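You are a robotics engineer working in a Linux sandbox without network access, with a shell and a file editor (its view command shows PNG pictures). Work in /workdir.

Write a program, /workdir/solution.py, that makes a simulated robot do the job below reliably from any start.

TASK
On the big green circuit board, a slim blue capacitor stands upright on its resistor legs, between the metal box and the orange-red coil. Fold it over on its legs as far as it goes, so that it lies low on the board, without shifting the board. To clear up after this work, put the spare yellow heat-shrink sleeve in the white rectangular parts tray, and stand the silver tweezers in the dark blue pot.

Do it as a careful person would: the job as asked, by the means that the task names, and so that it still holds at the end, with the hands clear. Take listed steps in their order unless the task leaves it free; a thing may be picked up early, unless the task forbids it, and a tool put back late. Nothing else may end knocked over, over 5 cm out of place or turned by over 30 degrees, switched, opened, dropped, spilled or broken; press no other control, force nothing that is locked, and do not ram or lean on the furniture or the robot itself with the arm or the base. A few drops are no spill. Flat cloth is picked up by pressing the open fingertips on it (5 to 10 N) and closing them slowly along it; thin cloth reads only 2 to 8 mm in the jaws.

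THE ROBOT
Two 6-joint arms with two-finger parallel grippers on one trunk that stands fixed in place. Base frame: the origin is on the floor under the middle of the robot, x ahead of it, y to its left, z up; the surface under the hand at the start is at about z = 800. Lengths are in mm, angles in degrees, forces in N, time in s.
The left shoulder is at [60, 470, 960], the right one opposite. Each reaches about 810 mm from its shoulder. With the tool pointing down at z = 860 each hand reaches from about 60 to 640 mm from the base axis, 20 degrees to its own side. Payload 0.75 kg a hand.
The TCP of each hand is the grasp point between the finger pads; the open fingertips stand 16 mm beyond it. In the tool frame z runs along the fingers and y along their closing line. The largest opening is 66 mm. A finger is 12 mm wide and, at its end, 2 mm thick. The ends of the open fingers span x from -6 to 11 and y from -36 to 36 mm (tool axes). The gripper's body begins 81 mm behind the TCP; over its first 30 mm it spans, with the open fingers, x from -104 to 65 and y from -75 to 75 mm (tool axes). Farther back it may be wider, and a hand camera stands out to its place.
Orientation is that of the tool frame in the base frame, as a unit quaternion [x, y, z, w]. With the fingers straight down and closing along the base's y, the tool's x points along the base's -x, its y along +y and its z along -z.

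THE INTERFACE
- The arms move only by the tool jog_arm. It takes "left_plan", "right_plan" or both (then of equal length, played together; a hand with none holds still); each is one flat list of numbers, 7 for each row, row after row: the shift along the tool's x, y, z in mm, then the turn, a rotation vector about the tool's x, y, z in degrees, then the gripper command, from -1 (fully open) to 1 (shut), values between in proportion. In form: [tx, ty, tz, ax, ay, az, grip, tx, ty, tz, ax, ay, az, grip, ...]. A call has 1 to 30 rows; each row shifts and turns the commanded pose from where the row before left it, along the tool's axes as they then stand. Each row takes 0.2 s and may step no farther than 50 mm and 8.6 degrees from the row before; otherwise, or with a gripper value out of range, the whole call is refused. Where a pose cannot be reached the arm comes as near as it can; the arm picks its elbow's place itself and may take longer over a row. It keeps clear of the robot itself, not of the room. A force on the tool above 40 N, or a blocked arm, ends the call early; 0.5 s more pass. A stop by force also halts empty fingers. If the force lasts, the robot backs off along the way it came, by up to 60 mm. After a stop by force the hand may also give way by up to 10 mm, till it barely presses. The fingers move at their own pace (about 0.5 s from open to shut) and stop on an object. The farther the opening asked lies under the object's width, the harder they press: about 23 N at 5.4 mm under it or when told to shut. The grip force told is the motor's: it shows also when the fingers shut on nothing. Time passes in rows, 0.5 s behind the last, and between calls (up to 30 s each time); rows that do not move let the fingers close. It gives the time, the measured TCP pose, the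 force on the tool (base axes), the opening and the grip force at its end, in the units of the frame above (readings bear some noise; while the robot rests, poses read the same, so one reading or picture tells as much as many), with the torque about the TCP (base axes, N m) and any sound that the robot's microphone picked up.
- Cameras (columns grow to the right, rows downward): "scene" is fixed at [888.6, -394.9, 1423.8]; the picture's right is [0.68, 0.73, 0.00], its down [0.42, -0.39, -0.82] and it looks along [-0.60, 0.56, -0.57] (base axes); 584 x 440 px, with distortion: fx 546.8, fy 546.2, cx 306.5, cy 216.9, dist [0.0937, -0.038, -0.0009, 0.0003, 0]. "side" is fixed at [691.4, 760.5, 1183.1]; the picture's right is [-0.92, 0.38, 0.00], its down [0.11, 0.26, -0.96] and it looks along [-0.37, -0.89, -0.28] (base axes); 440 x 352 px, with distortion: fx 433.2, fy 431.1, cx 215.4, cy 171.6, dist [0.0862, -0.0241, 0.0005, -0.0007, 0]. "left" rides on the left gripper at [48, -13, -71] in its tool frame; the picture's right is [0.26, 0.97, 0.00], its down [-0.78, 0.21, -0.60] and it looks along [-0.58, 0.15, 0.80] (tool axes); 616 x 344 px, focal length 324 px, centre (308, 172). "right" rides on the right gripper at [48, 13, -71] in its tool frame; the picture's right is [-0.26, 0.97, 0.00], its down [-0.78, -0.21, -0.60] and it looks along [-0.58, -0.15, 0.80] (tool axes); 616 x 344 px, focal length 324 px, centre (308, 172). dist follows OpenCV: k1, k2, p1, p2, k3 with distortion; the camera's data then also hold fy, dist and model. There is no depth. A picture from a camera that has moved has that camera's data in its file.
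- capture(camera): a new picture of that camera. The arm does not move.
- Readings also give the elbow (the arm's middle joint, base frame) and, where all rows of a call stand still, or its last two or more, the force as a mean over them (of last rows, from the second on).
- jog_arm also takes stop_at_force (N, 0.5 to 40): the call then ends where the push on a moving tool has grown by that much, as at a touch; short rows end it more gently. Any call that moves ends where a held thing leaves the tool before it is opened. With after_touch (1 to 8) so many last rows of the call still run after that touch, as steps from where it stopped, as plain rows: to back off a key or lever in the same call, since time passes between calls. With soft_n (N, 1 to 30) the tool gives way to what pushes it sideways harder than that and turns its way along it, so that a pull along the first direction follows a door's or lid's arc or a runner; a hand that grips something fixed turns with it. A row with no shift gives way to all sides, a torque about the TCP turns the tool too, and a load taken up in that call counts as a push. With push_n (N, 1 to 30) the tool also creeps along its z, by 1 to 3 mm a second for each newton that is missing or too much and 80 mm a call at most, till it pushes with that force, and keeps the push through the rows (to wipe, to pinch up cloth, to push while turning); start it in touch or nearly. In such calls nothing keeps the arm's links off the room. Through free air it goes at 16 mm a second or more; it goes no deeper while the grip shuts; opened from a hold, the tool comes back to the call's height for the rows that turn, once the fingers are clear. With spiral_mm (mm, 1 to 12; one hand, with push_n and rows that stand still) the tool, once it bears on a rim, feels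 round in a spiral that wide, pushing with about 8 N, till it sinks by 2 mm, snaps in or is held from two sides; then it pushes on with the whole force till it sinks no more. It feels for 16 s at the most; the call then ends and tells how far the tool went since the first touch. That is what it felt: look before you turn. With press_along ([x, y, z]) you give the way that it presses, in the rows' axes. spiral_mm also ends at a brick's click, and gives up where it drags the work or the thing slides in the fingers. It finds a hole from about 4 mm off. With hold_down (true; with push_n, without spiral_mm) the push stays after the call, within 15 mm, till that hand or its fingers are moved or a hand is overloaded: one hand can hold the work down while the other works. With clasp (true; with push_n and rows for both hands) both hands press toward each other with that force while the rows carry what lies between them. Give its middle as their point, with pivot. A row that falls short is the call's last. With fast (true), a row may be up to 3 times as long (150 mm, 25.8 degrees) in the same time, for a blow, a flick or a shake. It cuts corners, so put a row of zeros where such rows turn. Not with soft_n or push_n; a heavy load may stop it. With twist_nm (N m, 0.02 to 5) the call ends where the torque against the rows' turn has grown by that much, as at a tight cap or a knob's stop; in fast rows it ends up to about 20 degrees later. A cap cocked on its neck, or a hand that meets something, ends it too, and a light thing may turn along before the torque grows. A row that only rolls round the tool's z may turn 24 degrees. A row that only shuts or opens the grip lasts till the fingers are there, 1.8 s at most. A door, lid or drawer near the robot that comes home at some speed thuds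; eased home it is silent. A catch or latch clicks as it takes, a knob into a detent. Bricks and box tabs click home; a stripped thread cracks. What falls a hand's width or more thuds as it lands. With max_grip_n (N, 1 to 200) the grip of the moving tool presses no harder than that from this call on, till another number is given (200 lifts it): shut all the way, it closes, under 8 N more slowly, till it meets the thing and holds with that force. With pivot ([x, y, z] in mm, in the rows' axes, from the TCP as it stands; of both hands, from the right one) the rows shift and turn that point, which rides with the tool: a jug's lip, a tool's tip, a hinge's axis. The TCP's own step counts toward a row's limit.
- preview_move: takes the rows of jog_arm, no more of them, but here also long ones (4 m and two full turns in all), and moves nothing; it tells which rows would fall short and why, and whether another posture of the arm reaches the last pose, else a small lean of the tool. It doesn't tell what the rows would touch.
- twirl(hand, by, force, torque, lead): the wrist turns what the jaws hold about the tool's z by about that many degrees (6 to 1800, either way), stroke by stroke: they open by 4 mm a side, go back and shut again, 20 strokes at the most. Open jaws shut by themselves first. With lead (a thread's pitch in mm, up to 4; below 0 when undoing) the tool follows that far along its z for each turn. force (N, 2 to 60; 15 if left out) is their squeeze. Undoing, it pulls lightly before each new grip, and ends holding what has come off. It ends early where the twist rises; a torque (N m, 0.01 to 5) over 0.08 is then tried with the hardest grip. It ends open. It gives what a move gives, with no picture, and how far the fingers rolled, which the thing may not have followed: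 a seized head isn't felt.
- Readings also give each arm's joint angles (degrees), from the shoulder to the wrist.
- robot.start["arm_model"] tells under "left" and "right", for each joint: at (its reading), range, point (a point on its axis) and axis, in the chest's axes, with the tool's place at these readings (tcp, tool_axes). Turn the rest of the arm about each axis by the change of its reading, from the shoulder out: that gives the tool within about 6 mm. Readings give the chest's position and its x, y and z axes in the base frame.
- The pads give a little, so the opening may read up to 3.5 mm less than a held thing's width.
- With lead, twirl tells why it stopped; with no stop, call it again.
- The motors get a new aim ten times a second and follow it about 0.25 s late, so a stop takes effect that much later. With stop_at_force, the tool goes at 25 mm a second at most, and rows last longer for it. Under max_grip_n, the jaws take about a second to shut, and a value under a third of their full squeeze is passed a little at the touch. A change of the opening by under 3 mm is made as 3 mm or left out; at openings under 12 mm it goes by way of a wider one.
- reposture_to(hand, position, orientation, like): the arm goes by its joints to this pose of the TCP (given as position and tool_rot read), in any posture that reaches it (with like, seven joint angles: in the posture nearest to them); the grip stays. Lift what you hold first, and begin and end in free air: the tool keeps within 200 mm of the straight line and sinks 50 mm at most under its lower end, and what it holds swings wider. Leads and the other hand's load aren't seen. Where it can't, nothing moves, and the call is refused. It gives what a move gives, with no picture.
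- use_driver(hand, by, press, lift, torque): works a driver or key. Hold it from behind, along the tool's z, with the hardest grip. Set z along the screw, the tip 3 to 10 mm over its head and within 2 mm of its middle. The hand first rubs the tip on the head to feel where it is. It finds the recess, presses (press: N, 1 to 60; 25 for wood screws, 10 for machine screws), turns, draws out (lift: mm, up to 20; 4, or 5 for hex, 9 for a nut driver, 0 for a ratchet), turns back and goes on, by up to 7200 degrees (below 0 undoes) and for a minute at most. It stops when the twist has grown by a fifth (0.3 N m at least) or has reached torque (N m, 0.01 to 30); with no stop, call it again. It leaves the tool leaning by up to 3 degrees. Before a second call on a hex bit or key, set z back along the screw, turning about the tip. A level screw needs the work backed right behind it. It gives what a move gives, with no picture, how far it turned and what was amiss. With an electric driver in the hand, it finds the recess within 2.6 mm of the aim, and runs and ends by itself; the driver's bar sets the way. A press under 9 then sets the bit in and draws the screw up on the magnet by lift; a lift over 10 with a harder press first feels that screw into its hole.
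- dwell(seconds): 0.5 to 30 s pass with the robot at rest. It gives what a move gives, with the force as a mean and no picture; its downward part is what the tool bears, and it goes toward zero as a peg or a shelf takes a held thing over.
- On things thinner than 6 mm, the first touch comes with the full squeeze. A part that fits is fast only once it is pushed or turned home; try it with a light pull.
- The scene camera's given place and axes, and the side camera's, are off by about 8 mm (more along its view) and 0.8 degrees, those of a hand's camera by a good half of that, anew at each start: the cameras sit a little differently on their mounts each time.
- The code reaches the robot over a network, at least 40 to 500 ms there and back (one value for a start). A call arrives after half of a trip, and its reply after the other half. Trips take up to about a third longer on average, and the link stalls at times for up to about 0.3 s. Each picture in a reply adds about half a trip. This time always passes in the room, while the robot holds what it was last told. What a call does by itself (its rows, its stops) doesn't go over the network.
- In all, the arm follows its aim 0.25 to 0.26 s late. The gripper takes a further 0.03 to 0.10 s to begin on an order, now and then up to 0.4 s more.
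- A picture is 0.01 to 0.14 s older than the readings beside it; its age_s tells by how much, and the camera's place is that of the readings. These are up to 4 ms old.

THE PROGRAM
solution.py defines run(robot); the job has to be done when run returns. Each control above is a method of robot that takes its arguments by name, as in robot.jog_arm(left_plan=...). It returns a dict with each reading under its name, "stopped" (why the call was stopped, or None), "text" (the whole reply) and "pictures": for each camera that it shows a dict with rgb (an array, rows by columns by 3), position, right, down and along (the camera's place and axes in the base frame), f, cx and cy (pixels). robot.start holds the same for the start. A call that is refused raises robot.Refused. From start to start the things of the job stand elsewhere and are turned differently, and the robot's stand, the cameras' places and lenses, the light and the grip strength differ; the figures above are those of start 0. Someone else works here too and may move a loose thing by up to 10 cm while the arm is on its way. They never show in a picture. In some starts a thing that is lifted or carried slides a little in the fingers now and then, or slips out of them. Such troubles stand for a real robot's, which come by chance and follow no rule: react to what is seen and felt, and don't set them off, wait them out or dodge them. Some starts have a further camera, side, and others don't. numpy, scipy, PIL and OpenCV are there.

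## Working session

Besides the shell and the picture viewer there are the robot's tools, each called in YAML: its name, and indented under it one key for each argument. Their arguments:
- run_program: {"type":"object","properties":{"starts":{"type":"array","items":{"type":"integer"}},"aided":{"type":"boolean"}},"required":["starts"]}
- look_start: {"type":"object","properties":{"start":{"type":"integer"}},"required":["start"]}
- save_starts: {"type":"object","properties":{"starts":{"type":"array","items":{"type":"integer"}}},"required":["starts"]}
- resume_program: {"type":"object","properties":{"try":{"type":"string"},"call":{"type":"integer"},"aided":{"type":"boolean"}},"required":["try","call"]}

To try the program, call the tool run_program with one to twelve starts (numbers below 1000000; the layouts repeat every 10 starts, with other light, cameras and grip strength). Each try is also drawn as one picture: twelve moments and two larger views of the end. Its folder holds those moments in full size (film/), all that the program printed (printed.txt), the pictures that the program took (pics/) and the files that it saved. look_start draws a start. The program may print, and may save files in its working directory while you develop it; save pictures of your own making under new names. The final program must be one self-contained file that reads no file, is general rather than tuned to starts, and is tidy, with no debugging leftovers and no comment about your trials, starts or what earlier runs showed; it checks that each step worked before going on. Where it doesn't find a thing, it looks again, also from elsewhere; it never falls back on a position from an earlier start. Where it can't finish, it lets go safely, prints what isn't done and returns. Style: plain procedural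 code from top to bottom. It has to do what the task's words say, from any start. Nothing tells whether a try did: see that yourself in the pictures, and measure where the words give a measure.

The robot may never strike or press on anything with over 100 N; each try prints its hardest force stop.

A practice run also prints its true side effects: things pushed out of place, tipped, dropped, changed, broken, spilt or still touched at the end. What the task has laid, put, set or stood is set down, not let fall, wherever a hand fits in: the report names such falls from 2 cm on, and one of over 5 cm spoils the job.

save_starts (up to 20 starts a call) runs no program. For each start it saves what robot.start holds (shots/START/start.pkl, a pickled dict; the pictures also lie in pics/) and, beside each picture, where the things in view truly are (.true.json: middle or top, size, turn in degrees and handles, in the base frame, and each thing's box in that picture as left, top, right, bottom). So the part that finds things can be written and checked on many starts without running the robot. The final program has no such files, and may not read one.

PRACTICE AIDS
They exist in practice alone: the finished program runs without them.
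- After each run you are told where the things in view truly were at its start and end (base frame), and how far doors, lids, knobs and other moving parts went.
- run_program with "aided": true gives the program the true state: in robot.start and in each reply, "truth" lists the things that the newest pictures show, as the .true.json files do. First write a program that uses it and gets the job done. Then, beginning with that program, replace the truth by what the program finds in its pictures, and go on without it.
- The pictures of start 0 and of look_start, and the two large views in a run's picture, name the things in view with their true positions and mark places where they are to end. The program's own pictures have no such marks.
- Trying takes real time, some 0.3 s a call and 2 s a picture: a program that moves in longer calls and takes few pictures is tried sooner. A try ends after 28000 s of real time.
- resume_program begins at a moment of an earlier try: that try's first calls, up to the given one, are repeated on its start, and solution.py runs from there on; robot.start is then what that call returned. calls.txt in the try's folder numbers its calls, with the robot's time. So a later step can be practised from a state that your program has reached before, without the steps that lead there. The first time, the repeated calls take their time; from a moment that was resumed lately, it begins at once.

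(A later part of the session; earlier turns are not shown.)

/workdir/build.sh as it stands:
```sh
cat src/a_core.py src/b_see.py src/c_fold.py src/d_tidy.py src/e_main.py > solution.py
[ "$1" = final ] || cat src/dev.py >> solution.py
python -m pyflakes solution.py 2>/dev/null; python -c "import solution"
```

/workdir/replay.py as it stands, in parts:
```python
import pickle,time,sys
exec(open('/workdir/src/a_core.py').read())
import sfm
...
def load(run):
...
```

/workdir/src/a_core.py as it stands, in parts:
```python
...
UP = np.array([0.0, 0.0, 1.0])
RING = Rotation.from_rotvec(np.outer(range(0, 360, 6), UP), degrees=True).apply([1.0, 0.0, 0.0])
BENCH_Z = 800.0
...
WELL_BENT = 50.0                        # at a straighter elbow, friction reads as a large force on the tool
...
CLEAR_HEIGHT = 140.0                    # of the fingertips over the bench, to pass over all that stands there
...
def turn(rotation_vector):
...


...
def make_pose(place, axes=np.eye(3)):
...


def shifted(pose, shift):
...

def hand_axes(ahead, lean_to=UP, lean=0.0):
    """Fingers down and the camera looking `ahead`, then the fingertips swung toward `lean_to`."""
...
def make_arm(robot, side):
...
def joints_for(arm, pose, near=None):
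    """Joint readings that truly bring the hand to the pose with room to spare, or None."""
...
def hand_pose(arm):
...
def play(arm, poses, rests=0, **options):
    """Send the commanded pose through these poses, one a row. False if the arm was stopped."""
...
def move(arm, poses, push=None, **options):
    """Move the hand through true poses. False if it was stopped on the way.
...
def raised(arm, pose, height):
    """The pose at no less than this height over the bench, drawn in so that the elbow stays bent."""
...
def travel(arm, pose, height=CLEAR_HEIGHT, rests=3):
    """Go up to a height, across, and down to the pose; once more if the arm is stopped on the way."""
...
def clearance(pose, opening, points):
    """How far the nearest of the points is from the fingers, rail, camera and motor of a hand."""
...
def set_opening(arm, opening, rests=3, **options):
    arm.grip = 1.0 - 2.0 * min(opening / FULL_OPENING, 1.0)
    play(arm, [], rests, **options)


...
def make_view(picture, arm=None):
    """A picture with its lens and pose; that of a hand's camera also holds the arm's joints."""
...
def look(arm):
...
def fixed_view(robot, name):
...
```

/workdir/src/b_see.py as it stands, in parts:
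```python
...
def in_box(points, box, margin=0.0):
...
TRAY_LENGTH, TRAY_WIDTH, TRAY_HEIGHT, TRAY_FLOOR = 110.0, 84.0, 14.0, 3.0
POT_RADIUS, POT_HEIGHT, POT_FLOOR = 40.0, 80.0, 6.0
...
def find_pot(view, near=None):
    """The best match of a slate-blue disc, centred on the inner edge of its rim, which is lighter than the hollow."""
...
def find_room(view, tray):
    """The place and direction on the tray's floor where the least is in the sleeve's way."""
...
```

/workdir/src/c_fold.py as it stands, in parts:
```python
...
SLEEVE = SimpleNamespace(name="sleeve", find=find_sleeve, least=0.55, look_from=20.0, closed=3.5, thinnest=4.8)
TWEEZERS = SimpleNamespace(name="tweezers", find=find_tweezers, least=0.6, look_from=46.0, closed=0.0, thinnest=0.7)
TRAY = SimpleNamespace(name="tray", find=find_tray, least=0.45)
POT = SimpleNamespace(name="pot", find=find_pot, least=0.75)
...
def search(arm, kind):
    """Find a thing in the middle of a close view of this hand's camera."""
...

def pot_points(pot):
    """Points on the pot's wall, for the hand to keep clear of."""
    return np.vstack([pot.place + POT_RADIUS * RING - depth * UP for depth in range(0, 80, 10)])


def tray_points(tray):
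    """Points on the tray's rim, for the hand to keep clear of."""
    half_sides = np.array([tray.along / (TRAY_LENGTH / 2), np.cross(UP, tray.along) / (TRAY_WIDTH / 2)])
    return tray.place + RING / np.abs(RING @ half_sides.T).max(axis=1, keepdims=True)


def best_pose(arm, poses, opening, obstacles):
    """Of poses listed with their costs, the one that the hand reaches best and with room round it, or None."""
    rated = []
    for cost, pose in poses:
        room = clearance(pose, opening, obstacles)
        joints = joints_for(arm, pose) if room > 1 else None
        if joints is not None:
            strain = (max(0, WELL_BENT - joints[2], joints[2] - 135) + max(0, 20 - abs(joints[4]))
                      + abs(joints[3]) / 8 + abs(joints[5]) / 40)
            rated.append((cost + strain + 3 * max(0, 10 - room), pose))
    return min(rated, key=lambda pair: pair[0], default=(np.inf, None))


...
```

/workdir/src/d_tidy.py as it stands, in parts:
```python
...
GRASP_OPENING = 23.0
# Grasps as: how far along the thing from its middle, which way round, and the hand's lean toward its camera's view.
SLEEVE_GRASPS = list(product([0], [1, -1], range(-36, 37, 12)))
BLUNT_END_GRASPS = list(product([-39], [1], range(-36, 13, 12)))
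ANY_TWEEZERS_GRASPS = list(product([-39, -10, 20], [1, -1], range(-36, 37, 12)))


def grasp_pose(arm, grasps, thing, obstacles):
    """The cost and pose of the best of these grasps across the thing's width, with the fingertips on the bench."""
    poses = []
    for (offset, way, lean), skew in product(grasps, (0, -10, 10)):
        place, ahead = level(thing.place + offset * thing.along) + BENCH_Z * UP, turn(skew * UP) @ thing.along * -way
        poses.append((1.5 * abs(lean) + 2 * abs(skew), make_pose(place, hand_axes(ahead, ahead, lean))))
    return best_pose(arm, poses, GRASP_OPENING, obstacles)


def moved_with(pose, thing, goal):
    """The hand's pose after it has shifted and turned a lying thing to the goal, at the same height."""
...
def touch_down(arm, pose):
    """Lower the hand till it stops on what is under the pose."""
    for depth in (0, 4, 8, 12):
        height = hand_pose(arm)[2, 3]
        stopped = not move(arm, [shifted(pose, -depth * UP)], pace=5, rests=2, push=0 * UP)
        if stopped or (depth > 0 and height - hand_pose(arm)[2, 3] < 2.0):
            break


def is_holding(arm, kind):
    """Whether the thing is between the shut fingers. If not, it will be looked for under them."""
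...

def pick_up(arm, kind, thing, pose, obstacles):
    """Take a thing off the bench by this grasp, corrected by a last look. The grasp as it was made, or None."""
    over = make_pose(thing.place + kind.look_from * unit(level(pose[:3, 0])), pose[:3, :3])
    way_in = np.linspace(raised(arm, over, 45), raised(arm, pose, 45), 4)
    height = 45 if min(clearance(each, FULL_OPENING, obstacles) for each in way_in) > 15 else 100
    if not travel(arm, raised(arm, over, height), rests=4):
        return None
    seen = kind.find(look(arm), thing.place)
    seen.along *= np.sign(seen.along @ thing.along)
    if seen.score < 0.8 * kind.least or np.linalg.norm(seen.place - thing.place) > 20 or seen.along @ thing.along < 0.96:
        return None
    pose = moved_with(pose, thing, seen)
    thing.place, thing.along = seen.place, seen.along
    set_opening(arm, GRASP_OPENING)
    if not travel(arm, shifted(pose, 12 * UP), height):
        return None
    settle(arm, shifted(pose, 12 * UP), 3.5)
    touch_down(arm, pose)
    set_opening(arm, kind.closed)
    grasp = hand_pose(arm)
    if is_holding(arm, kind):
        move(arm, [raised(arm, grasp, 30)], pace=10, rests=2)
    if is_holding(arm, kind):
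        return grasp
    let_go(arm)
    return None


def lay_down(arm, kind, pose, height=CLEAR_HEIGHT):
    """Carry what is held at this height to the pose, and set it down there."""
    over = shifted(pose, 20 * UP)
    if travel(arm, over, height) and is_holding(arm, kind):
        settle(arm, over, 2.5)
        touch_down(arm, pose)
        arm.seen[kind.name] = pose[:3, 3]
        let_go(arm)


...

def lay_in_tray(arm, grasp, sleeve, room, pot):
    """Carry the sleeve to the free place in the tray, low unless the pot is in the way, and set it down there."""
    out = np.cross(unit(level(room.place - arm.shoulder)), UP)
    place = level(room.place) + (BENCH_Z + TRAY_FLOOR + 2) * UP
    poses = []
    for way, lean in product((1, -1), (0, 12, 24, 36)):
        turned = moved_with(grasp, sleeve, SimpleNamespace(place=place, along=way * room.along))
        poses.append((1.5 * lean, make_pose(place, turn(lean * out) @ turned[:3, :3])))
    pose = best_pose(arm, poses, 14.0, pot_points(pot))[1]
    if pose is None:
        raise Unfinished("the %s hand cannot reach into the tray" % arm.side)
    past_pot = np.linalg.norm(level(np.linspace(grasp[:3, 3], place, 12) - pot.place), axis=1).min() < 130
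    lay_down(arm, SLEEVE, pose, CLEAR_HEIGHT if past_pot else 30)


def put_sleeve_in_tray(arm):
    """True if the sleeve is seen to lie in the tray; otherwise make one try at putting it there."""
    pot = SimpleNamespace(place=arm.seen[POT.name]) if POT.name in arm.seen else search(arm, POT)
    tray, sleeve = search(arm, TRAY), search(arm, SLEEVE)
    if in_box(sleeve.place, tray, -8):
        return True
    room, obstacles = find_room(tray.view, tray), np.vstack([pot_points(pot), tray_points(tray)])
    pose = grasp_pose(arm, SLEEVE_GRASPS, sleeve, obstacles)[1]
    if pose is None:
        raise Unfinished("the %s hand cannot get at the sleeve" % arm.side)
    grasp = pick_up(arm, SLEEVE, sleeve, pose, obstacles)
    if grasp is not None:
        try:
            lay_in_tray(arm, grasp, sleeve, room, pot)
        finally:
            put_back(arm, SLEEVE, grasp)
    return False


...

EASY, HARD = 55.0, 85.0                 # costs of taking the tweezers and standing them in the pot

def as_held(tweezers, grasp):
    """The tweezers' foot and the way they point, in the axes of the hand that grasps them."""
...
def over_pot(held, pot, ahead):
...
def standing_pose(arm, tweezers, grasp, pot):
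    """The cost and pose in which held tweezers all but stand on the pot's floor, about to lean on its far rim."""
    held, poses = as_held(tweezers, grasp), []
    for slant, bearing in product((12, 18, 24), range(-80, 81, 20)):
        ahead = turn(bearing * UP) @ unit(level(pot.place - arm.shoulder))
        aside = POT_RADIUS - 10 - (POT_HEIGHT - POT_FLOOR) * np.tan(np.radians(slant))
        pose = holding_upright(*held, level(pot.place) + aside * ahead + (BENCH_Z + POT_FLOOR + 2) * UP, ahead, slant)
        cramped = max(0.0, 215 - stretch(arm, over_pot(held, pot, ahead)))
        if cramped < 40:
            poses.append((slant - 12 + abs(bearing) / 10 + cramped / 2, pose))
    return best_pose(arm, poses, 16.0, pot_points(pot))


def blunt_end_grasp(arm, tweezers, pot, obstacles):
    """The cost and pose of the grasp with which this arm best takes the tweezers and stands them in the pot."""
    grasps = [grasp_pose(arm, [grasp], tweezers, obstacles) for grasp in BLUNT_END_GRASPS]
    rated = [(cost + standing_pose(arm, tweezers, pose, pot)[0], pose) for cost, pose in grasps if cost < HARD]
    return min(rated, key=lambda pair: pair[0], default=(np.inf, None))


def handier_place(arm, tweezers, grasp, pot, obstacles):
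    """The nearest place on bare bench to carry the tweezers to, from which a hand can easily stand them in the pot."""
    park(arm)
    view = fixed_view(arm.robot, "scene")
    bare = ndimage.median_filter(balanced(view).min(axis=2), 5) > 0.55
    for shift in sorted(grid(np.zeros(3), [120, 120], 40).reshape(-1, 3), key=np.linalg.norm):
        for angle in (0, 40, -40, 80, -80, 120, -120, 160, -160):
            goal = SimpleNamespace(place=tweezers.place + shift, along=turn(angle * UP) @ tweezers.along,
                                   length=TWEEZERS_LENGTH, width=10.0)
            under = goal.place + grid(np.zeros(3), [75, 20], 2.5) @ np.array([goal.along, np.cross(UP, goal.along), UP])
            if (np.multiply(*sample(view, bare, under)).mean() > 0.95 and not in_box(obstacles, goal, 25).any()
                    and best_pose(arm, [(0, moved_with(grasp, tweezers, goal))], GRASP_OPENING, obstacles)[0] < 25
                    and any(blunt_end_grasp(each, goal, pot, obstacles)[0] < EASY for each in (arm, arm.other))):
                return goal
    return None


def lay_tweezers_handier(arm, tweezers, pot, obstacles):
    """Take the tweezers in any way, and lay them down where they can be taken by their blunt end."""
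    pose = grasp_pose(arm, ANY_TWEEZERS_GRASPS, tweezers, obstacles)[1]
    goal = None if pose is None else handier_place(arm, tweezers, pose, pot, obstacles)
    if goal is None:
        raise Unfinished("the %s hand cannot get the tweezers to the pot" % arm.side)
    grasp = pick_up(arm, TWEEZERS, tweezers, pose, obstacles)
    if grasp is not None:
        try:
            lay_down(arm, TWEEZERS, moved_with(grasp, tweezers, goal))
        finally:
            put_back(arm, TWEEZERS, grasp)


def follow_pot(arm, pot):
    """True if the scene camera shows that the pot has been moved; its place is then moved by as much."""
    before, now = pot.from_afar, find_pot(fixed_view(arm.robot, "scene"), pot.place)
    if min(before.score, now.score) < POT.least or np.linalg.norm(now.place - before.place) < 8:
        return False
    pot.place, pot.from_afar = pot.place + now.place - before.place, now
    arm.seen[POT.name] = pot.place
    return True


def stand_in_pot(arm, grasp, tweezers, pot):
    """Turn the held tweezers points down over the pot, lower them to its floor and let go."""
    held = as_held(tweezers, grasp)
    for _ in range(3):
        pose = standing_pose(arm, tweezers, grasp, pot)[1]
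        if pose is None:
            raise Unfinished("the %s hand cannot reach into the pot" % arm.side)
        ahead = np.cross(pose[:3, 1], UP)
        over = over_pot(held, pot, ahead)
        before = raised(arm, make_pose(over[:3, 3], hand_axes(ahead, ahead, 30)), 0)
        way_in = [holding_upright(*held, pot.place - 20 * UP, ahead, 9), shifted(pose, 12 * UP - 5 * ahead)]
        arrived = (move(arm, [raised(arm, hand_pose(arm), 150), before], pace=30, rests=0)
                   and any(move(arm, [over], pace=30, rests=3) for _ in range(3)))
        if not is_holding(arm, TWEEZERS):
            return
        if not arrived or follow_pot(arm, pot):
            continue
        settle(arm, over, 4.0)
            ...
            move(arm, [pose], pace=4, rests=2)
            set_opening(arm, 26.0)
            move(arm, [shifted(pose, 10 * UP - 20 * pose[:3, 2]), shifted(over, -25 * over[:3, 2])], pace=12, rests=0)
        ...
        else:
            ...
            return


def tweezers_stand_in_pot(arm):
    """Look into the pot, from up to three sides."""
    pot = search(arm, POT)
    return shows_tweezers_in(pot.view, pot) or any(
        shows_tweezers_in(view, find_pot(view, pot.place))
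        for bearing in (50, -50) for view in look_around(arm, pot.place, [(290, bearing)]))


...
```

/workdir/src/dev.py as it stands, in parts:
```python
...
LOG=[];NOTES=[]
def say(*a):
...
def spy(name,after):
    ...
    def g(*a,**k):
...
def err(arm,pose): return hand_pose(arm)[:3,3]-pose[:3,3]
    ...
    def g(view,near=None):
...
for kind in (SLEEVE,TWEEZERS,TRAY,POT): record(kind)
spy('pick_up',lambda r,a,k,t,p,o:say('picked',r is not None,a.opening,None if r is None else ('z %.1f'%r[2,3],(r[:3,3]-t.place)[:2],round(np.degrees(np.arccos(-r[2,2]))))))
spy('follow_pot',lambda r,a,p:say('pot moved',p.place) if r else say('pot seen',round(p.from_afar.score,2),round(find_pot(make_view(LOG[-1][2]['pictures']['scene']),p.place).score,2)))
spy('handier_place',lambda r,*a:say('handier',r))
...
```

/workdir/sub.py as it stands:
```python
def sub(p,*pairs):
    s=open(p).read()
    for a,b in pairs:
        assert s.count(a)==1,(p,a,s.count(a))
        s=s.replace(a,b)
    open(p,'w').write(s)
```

```bash
cd /workdir && cat > edit2.py <<'EOF'
from sub import sub
sub('src/c_fold.py',
('''def pot_points(pot):''','''def watch(arm, kind):
    """Find a thing from close by, and note where the scene camera shows it."""
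    thing = search(arm, kind)
    thing.kind, thing.from_afar = kind, kind.find(fixed_view(arm.robot, "scene"), thing.place)
    return thing


def follow(arm, *things):
    """True if the scene camera shows that a watched thing has been moved; its place is then moved by as much."""
    view = fixed_view(arm.robot, "scene")
    for thing in things:
        before, now = thing.from_afar, thing.kind.find(view, thing.place)
        if min(before.score, now.score) > thing.kind.least and np.linalg.norm(now.place - before.place) > 8:
            thing.place, thing.from_afar = thing.place + now.place - before.place, now
            arm.seen[thing.kind.name] = thing.place
            return True
    return False


def pot_points(pot):'''),
('''def tray_points(tray):
    """Points on the tray's rim, for the hand to keep clear of."""
    half_sides = np.array([tray.along / (TRAY_LENGTH / 2), np.cross(UP, tray.along) / (TRAY_WIDTH / 2)])
    return tray.place + RING / np.abs(RING @ half_sides.T).max(axis=1, keepdims=True)
''','''def pot_and_tray_points(pot, tray):
    """The same, with points on the tray's rim."""
    half_sides = np.array([tray.along / (TRAY_LENGTH / 2), np.cross(UP, tray.along) / (TRAY_WIDTH / 2)])
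    return np.vstack([pot_points(pot), tray.place + RING / np.abs(RING @ half_sides.T).max(axis=1, keepdims=True)])
'''))
sub('src/d_tidy.py',
('''BLUNT_END_GRASPS = list(product([-39], [1], range(-36, 13, 12)))
ANY_TWEEZERS_GRASPS = list(product([-39, -10, 20], [1, -1], range(-36, 37, 12)))
''','''STANDING_GRASPS = list(product([-11], [1], range(-36, 1, 12)))
ANY_TWEEZERS_GRASPS = list(product([-11, 8, -30, 25, -45], [1, -1], range(-36, 37, 12)))
'''),
('''    """The cost and pose of the best of these grasps across the thing's width, with the fingertips on the bench."""''',
'''    """The cost and pose of the best of these grasps across the thing's width, with the fingertips on the bench.

    A grasp near the middle holds best when the thing slides in the fingers.
    """'''),
('''poses.append((1.5 * abs(lean) + 2 * abs(skew), make_pose(place, hand_axes(ahead, ahead, lean))))''',
'''cost = 1.5 * abs(lean) + 2 * abs(skew) + 2 * max(0, abs(offset) - 11)
        poses.append((cost, make_pose(place, hand_axes(ahead, ahead, lean))))'''),
('''    """Lower the hand till it stops on what is under the pose."""
    for depth in (0, 4, 8, 12):
        height = hand_pose(arm)[2, 3]
        stopped = not move(arm, [shifted(pose, -depth * UP)], pace=5, rests=2, push=0 * UP)
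        if stopped or (depth > 0 and height - hand_pose(arm)[2, 3] < 2.0):
            break
''','''    """Lower the hand in small steps till it stays behind them, on what is under the pose."""
    behind = []
    for depth in range(-3, 12, 2):
        stopped = not move(arm, [shifted(pose, -depth * UP)], pace=5, rests=2, push=0 * UP)
        behind.append(hand_pose(arm)[2, 3] + depth)
        if stopped or behind[-1] - min(behind) > 2.2:
            break
'''),
('''def pick_up(arm, kind, thing, pose, obstacles):
    """Take a thing off the bench by this grasp, corrected by a last look. The grasp as it was made, or None."""
''','''def pick_up(arm, kind, thing, pose, pot, tray):
    """Take a thing off the bench by this grasp, corrected by a last look. The grasp as it was made, or None."""
    obstacles = pot_and_tray_points(pot, tray)
'''),
('''    if not travel(arm, raised(arm, over, height), rests=4):
        return None
''','''    for stage in (CLEAR_HEIGHT, height):
        if not travel(arm, raised(arm, over, stage), rests=4) or follow(arm, pot, tray):
            return None
'''),
('''    set_opening(arm, kind.closed)
''','''    if not set_opening(arm, kind.closed):
        set_opening(arm, kind.closed)
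'''),
('''def lay_down(arm, kind, pose, height=CLEAR_HEIGHT):
    """Carry what is held at this height to the pose, and set it down there."""
    over = shifted(pose, 20 * UP)
    if travel(arm, over, height) and is_holding(arm, kind):
''','''def lay_down(arm, kind, pose, *watched, height=CLEAR_HEIGHT):
    """Carry what is held at this height to the pose, and set it down there unless a watched thing has moved."""
    over = shifted(pose, 20 * UP)
    if travel(arm, over, height) and is_holding(arm, kind) and not follow(arm, *watched):
'''),
('''def lay_in_tray(arm, grasp, sleeve, room, pot):
    """Carry the sleeve to the free place in the tray, low unless the pot is in the way, and set it down there."""
''','''def lay_in_tray(arm, grasp, sleeve, pot, tray):
    """Carry the sleeve to a free place in the tray, low unless the pot is in the way, and set it down there."""
    room = find_room(tray.view, tray)
'''),
('''lay_down(arm, SLEEVE, pose, CLEAR_HEIGHT if past_pot else 30)''','''lay_down(arm, SLEEVE, pose, tray, height=CLEAR_HEIGHT if past_pot else 30)'''),
('''    pot = SimpleNamespace(place=arm.seen[POT.name]) if POT.name in arm.seen else search(arm, POT)
    tray, sleeve = search(arm, TRAY), search(arm, SLEEVE)
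    if in_box(sleeve.place, tray, -8):
        return True
    room, obstacles = find_room(tray.view, tray), np.vstack([pot_points(pot), tray_points(tray)])
    pose = grasp_pose(arm, SLEEVE_GRASPS, sleeve, obstacles)[1]
''','''    tray, sleeve = watch(arm, TRAY), search(arm, SLEEVE)
    if in_box(sleeve.place, tray, -8):
        return True
    pot = watch(arm, POT)
    pose = grasp_pose(arm, SLEEVE_GRASPS, sleeve, pot_and_tray_points(pot, tray))[1]
'''),
('''pick_up(arm, SLEEVE, sleeve, pose, obstacles)''','''pick_up(arm, SLEEVE, sleeve, pose, pot, tray)'''),
('''lay_in_tray(arm, grasp, sleeve, room, pot)
        finally''','''lay_in_tray(arm, grasp, sleeve, pot, tray)
        finally'''),
('''    for slant, bearing in product((12, 18, 24), range(-80, 81, 20)):''','''    for slant, gap, bearing in product((12, 18, 24), (2, 8), range(-80, 81, 20)):'''),
('''POT_RADIUS - 10 - (POT''','''POT_RADIUS - 14 - (POT'''),
('''(BENCH_Z + POT_FLOOR + 2) * UP, ahead, slant)''','''(BENCH_Z + POT_FLOOR + gap) * UP, ahead, slant)'''),
('''slant - 12 + abs(bearing) / 10 + cramped / 2''','''slant - 12 + 3 * (gap - 2) + abs(bearing) / 10 + cramped / 2'''),
('''def blunt_end_grasp(arm''','''def standing_grasp(arm'''),
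('''for grasp in BLUNT_END_GRASPS]''','''for grasp in STANDING_GRASPS]'''),
('''any(blunt_end_grasp(each, goal''','''any(standing_grasp(each, goal'''),
('''def lay_tweezers_handier(arm, tweezers, pot, obstacles):
    """Take the tweezers in any way, and lay them down where they can be taken by their blunt end."""
''','''def lay_tweezers_handier(arm, tweezers, pot, tray):
    """Take the tweezers in any way, and lay them down where they can be taken so as to stand them in the pot."""
    obstacles = pot_and_tray_points(pot, tray)
'''),
('''    grasp = pick_up(arm, TWEEZERS, tweezers, pose, obstacles)
    if grasp is not None:''','''    grasp = pick_up(arm, TWEEZERS, tweezers, pose, pot, tray)
    if grasp is not None:'''),
('''moved_with(grasp, tweezers, goal))
        finally''','''moved_with(grasp, tweezers, goal), pot, tray)
        finally'''),
('''def follow_pot(arm, pot):
    """True if the scene camera shows that the pot has been moved; its place is then moved by as much."""
    before, now = pot.from_afar, find_pot(fixed_view(arm.robot, "scene"), pot.place)
    if min(before.score, now.score) < POT.least or np.linalg.norm(now.place - before.place) < 8:
        return False
    pot.place, pot.from_afar = pot.place + now.place - before.place, now
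    arm.seen[POT.name] = pot.place
    return True


''',''),
('follow_pot(arm, pot)','follow(arm, pot)'),
('set_opening(arm, 26.0)','set_opening(arm, 22.0)'),
('''    pot = search(arm, POT)
    pot.from_afar = find_pot(fixed_view(arm.robot, "scene"), pot.place)
    obstacles = np.vstack([pot_points(pot), tray_points(search(arm, TRAY))])
    tweezers = search(arm, TWEEZERS)
    (cost, pose), (others_cost, _) = (blunt_end_grasp(each''','''    tray, pot, tweezers = watch(arm, TRAY), watch(arm, POT), search(arm, TWEEZERS)
    obstacles = pot_and_tray_points(pot, tray)
    (cost, pose), (others_cost, _) = (standing_grasp(each'''),
('lay_tweezers_handier(arm, tweezers, pot, obstacles)\n        return','lay_tweezers_handier(arm, tweezers, pot, tray)\n        return'),
('''    grasp = pick_up(arm, TWEEZERS, tweezers, pose, obstacles)
    if grasp is None''','''    grasp = pick_up(arm, TWEEZERS, tweezers, pose, pot, tray)
    if grasp is None'''))
sub('src/a_core.py',('''    play(arm, [], rests, **options)''','''    return play(arm, [], rests, **options)'''))
sub('src/dev.py',
("lambda r,a,k,t,p,o:","lambda r,a,k,t,p,*o:"),
("""spy('follow_pot',lambda r,a,p:say('pot moved',p.place) if r else say('pot seen',round(p.from_afar.score,2),round(find_pot(make_view(LOG[-1][2]['pictures']['scene']),p.place).score,2)))""",
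"""spy('follow',lambda r,a,*p:r and say('moved',[x.place for x in p]))
spy('watch',lambda r,a,k:r.from_afar.score<k.least and say('hidden',k.name,round(r.from_afar.score,2)))
spy('touch_down',lambda r,a,p:say('down',round(err(a,p)[2],1),np.array(LOG[-1][2][a.side+'_contact_force'])))"""))
EOF
python edit2.py && sh build.sh && cat > t44.py <<'EOF'
exec(open('replay.py').read())
for f in 'b_see c_fold d_tidy'.split(): exec(open(f'src/{f}.py').read())
T={0:((357,31,173),(443,-106)),1:((336,26,-164),(374,-86)),2:((403,-45,18),(406,-245)),3:((302,24,-131),(424,44)),4:((363,93,153),(357,-18)),5:((361,-8,171),(328,-119)),6:((347,-11,-104),(388,-204)),7:((299,35,91),(348,-247)),8:((316,3,-100),(438,-191)),9:((471,101,-95),(434,-123))}
for s,((x,y,yaw),p) in T.items():
    st=pickle.load(open(f'shots/{s}/start.pkl','rb'));rb=SimpleNamespace(start=st)
    tw=SimpleNamespace(place=np.array([x,y,802.]),along=-turn(yaw*UP)[:,0]);pot=SimpleNamespace(place=np.array([*p,880.]))
    dy={2:-50,7:-50,4:50}.get(s,0)
    tray=SimpleNamespace(place=np.array([380,150+dy,814.]),along=np.array([1.,0,0]))
    obs=pot_and_tray_points(pot,tray)
    for h in ('left','right'):
        a=make_arm(rb,h)
        t0=time.time();c,g=standing_grasp(a,tw,pot,obs);t0=time.time()-t0
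        if g is None: print(s,h,'no grasp');continue
        c2,sp=standing_pose(a,tw,g,pot)
        if sp is None: print(s,h,round(c),'no stand');continue
        held=as_held(tw,g);ahead=np.cross(sp[:3,1],UP)
        over=over_pot(held,pot,ahead)
        before=raised(a,make_pose(over[:3,3],hand_axes(ahead,ahead,30)),0)
        J=[joints_for(a,q) for q in (g,before,over,sp,shifted(over,-25*over[:3,2]))]
        foot=sp[:3,3]+sp[:3,:3]@held[0]
        print(s,h[0],round(c),round(c2),'lean',round(np.degrees(np.arccos(-g[2,2]))),*[None if j is None else np.round(j[2:]).astype(int) for j in J],'%.1fs'%t0,'tilt',round(np.degrees(np.arccos(-sp[2,2]))),'gap %.0f'%(foot[2]-806),'room %.0f %.0f'%(clearance(g,23,obs),clearance(sp,22,obs)))
EOF
python t44.py
```

```text
0 l 57 15 lean 24 [  89  -29   46 -103] [46  0 63  0] [66  0 19  0] [62  0 15  0] [72  0 18  0] 0.8s tilt 54 gap 2 room 52 6
0 r 59 37 lean 12 [  54  -12   70 -104] [86  0 48  0] [120   0 -20   0] [116   0 -18   0] [125   0 -19   0] 0.4s tilt 60 gap 8 room 51 6
1 l 56 14 lean 24 [ 78 -28  61 -81] [48  0 63  0] [84  0 11  0] [71  0 26  0] [89  0 11  0] 0.6s tilt 42 gap 2 room 18 8
1 r 58 36 lean 12 [  69  -11   59 -126] [95  0 45  0] [127   0 -22   0] [124   0 -22   0] [132   0 -21   0] 0.4s tilt 60 gap 8 room 16 6
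2 left no grasp
2 r 78 38 lean 12 [29  6 96 30] [113   0  41   0] [144   0 -25   0] [139   0 -20   0] [148   0 -22   0] 0.2s tilt 54 gap 2 room 66 2
3 l 60 39 lean 12 [ 68 -11  73 -60] [77  0 51  0] [113   0 -17   0] [111   0 -24   0] [118   0 -17   0] 0.4s tilt 66 gap 8 room 28 3
3 r 56 14 lean 24 [  94  -15   31 -151] [48  0 62  0] [87  0 10  0] [74  0 25  0] [92  0 10  0] 0.6s tilt 42 gap 2 room 35 8
4 l 61 19 lean 24 [ 110  -27   27 -128] [73  0 52  0] [103   0   4   0] [93  0 16  0] [107   0   5   0] 0.4s tilt 42 gap 2 room 20 8
4 right no grasp
5 l 56 14 lean 24 [  78  -27   50 -107] [48  0 63  0] [81  0 12  0] [68  0 28  0] [87  0 12  0] 0.6s tilt 42 gap 2 room 12 8
5 r 56 14 lean 24 [ 73 -27  60 -91] [107   0  42   0] [131   0  -2   0] [132   0 -16   0] [134   0   0   0] 0.4s tilt 54 gap 2 room 12 6
6 l 114 52 lean 12 [ 28  -9  94 -50] [44  0 64  0] [53  0  9  0] [37  0 20  0] [63  0  5  0] 0.3s tilt 60 gap 8 room 47 5
6 r 55 13 lean 24 [ 96  18  30 144] [112   0  41   0] [135   0  -3   0] [136   0 -18   0] [137   0   1   0] 0.5s tilt 54 gap 2 room 19 5Traceback (most recent call last):
  File "/workdir/t44.py", line 15, in <module>
    if sp is None: print(s,h,round(c),'no stand');continue
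                             ~~~~~^^^
OverflowError: cannot convert float infinity to integer
```

```bash
cd /workdir && cat > edit3.py <<'EOF'
from sub import sub
sub('src/d_tidy.py',
('''# Grasps as: how far along the thing from its middle, which way round, and the hand's lean toward its camera's view.
SLEEVE_GRASPS = list(product([0], [1, -1], range(-36, 37, 12)))
STANDING_GRASPS = list(product([-11], [1], range(-36, 1, 12)))
ANY_TWEEZERS_GRASPS = list(product([-11, 8, -30, 25, -45], [1, -1], range(-36, 37, 12)))
''','''# Grasps as: cost, how far along the thing from its middle, which way round, and the hand's lean toward its camera's
# view. Near the middle a thing stays in the fingers when it slides; a lean lets them reach into the pot's mouth.
SLEEVE_GRASPS = [(1.5 * abs(lean), 0, way, lean) for way in (1, -1) for lean in range(-36, 37, 12)]
ANY_TWEEZERS_GRASPS = [(cost + 2 * abs(offset + 8), offset, way, lean)
                       for cost, _, way, lean in SLEEVE_GRASPS for offset in (-8, 8, -25, 25, -42)]
STANDING_GRASPS = [(0, -11, 1, -24), (0, -11, 1, -12), (24, -11, 1, -36), (15, -24, 1, -12), (20, -24, 1, 0)]
'''),
('''    """The cost and pose of the best of these grasps across the thing's width, with the fingertips on the bench.

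    A grasp near the middle holds best when the thing slides in the fingers.
    """''','''    """The cost and pose of the best of these grasps across the thing's width, with the fingertips on the bench."""'''),
('for (offset, way, lean), skew in','for (cost, offset, way, lean), skew in'),
('''        cost = 1.5 * abs(lean) + 2 * abs(skew) + 2 * max(0, abs(offset) - 11)
        poses.append((cost, make''','''        poses.append((cost + 2 * abs(skew), make'''))
sub('t44.py',("print(s,h,round(c),'no stand')","print(s,h,c,'no stand')"),("'lean',","'at',round((g[:3,3]-tw.place)@tw.along),'lean',"))
EOF
python edit3.py; python t44.py
```

```text
0 l 21 15 at -11 lean 24 [  89  -29   46 -103] [46  0 63  0] [66  0 19  0] [62  0 15  0] [72  0 18  0] 1.2s tilt 54 gap 2 room 52 6
0 r 22 3 at -24 lean 12 [  56  -12   69 -103] [84  0 50  0] [119   0 -17   0] [118   0 -27   0] [124   0 -17   0] 0.7s tilt 66 gap 2 room 54 8
1 l 20 14 at -11 lean 24 [ 78 -28  61 -81] [48  0 63  0] [84  0 11  0] [71  0 26  0] [89  0 11  0] 0.8s tilt 42 gap 2 room 18 8
1 r 21 2 at -24 lean 12 [  72  -11   58 -124] [92  0 48  0] [126   0 -19   0] [125   0 -30   0] [130   0 -18   0] 0.7s tilt 66 gap 2 room 19 9
2 left no grasp
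2 r 59 38 at -24 lean 0 [50  0 76 32] [111   0  44   0] [148   0 -45   0] [143   0 -38   0] [153   0 -45   0] 0.3s tilt 66 gap 8 room 64 9
3 l 21 3 at -24 lean 12 [ 66 -11  74 -59] [74  0 53  0] [112   0 -15   0] [110   0 -23   0] [117   0 -15   0] 0.7s tilt 66 gap 2 room 35 8
3 r 20 14 at -11 lean 24 [  94  -15   31 -151] [48  0 62  0] [87  0 10  0] [74  0 25  0] [92  0 10  0] 1.0s tilt 42 gap 2 room 35 8
4 l 22 2 at -24 lean 12 [ 103   -9   40 -146] [70  0 55  0] [109   0 -14   0] [107   0 -22   0] [114   0 -14   0] 0.7s tilt 66 gap 2 room 24 8
4 right no grasp
5 l 20 14 at -11 lean 24 [  78  -27   50 -107] [48  0 63  0] [81  0 12  0] [68  0 28  0] [87  0 12  0] 0.9s tilt 42 gap 2 room 12 8
5 r 20 14 at -11 lean 24 [ 73 -27  60 -91] [107   0  42   0] [131   0  -2   0] [132   0 -16   0] [134   0   0   0] 0.7s tilt 54 gap 2 room 12 6
6 l 75 48 at -24 lean 0 [ 43   0  79 -43] [44  0 66  0] [ 59   0 -10   0] [43  0 10  0] [ 69   0 -14   0] 0.6s tilt 66 gap 8 room 26 9
6 r 19 13 at -11 lean 24 [ 96  18  30 144] [112   0  41   0] [135   0  -3   0] [136   0 -18   0] [137   0   1   0] 0.7s tilt 54 gap 2 room 19 5
7 left inf no stand
7 r 85 49 at -24 lean 0 [ 41   0  81 -25] [103 -30  79 102] [111 -70 100 134] [115 -63  81 142] [109 -68 103 134] 0.2s tilt 66 gap 2 room 8 4
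8 l 68 61 at -11 lean 12 [ 44  -7  88 -34] [44  0 64  0] [46  0 12  0] [36  0 13  0] [58  0  7  0] 1.0s tilt 66 gap 8 room 67 3
8 r 20 1 at -24 lean 12 [ 89   6  46 155] [99  0 46  0] [132   0 -20   0] [131   0 -33   0] [136   0 -19   0] 0.7s tilt 66 gap 2 room 59 8
9 l 54 38 at -11 lean 12 [ 36  -9  90 -48] [46  0 64  0] [73  0 -1  0] [59  0 16  0] [81  0 -3  0] 0.6s tilt 54 gap 2 room 19 2
9 right no grasp
```

```bash
cd /workdir && cat > edit4.py <<'EOF'
from sub import sub
sub('src/d_tidy.py',
('(15, -24, 1, -12), (20, -24, 1, 0)]','(30, -24, 1, -12), (35, -24, 1, 0)]'),
('EASY, HARD = 55.0, 85.0','EASY, HARD = 32.0, 65.0'))
sub('src/c_fold.py',
('''            strain = (max(0, WELL_BENT - joints[2], joints[2] - 135) + max(0, 20 - abs(joints[4]))
                      + abs(joints[3]) / 8 + abs(joints[5]) / 40)''','''            strain = (np.interp(joints[2], [20, 40, WELL_BENT, 135, 160], [70, 10, 0, 0, 25])
                      + max(0, 20 - abs(joints[4])) + abs(joints[3]) / 8 + abs(joints[5]) / 40)'''))
EOF
python edit4.py; python t44.py; sh build.sh
```

```text
0 l 21 15 at -11 lean 24 [  89  -29   46 -103] [46  0 63  0] [66  0 19  0] [62  0 15  0] [72  0 18  0] 1.2s tilt 54 gap 2 room 52 6
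0 r 28 22 at -11 lean 24 [ 61 -26  65 -94] [86  0 48  0] [113   0   1   0] [112   0  -8   0] [116   0   3   0] 0.6s tilt 54 gap 2 room 52 6
1 l 20 14 at -11 lean 24 [ 78 -28  61 -81] [48  0 63  0] [84  0 11  0] [71  0 26  0] [89  0 11  0] 0.8s tilt 42 gap 2 room 18 8
1 r 24 18 at -11 lean 24 [  79  -26   48 -111] [95  0 45  0] [120   0  -1   0] [120   0 -11   0] [123   0   1   0] 0.7s tilt 54 gap 2 room 18 5
2 left no grasp
2 r 74 38 at -24 lean 0 [50  0 76 32] [111   0  44   0] [148   0 -45   0] [143   0 -38   0] [153   0 -45   0] 0.3s tilt 66 gap 8 room 64 9
3 l 24 20 at -11 lean 24 [ 60 -21  83 -54] [77  0 51  0] [105   0   4   0] [96  0 15  0] [109   0   4   0] 0.6s tilt 42 gap 2 room 35 8
3 r 20 14 at -11 lean 24 [  94  -15   31 -151] [48  0 62  0] [87  0 10  0] [74  0 25  0] [92  0 10  0] 0.9s tilt 42 gap 2 room 35 8
4 l 25 19 at -11 lean 24 [ 110  -27   27 -128] [73  0 52  0] [103   0   4   0] [93  0 16  0] [107   0   5   0] 0.7s tilt 42 gap 2 room 20 8
4 right no grasp
5 l 20 14 at -11 lean 24 [  78  -27   50 -107] [48  0 63  0] [81  0 12  0] [68  0 28  0] [87  0 12  0] 0.9s tilt 42 gap 2 room 12 8
5 r 20 14 at -11 lean 24 [ 73 -27  60 -91] [107   0  42   0] [131   0  -2   0] [132   0 -16   0] [134   0   0   0] 0.7s tilt 54 gap 2 room 12 6
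6 l 90 48 at -24 lean 0 [ 43   0  79 -43] [44  0 66  0] [ 59   0 -10   0] [43  0 10  0] [ 69   0 -14   0] 0.3s tilt 66 gap 8 room 26 9
6 r 19 13 at -11 lean 24 [ 96  18  30 144] [112   0  41   0] [135   0  -3   0] [136   0 -18   0] [137   0   1   0] 0.7s tilt 54 gap 2 room 19 5
7 left inf no stand
7 r 100 49 at -24 lean 0 [ 41   0  81 -25] [103 -30  79 102] [111 -70 100 134] [115 -63  81 142] [109 -68 103 134] 0.2s tilt 66 gap 2 room 8 4
8 l 77 69 at -11 lean 12 [ 44  -7  88 -34] [44  0 64  0] [46  0 12  0] [36  0 13  0] [58  0  7  0] 1.0s tilt 66 gap 8 room 67 3
8 r 23 17 at -11 lean 24 [ 97  18  30 143] [101   0  43   0] [126   0  -2   0] [126   0 -14   0] [128   0   1   0] 0.7s tilt 54 gap 2 room 52 6
9 l 62 38 at -11 lean 12 [ 36  -9  90 -48] [46  0 64  0] [73  0 -1  0] [59  0 16  0] [81  0 -3  0] 0.4s tilt 54 gap 2 room 19 2
9 right no grasp
```

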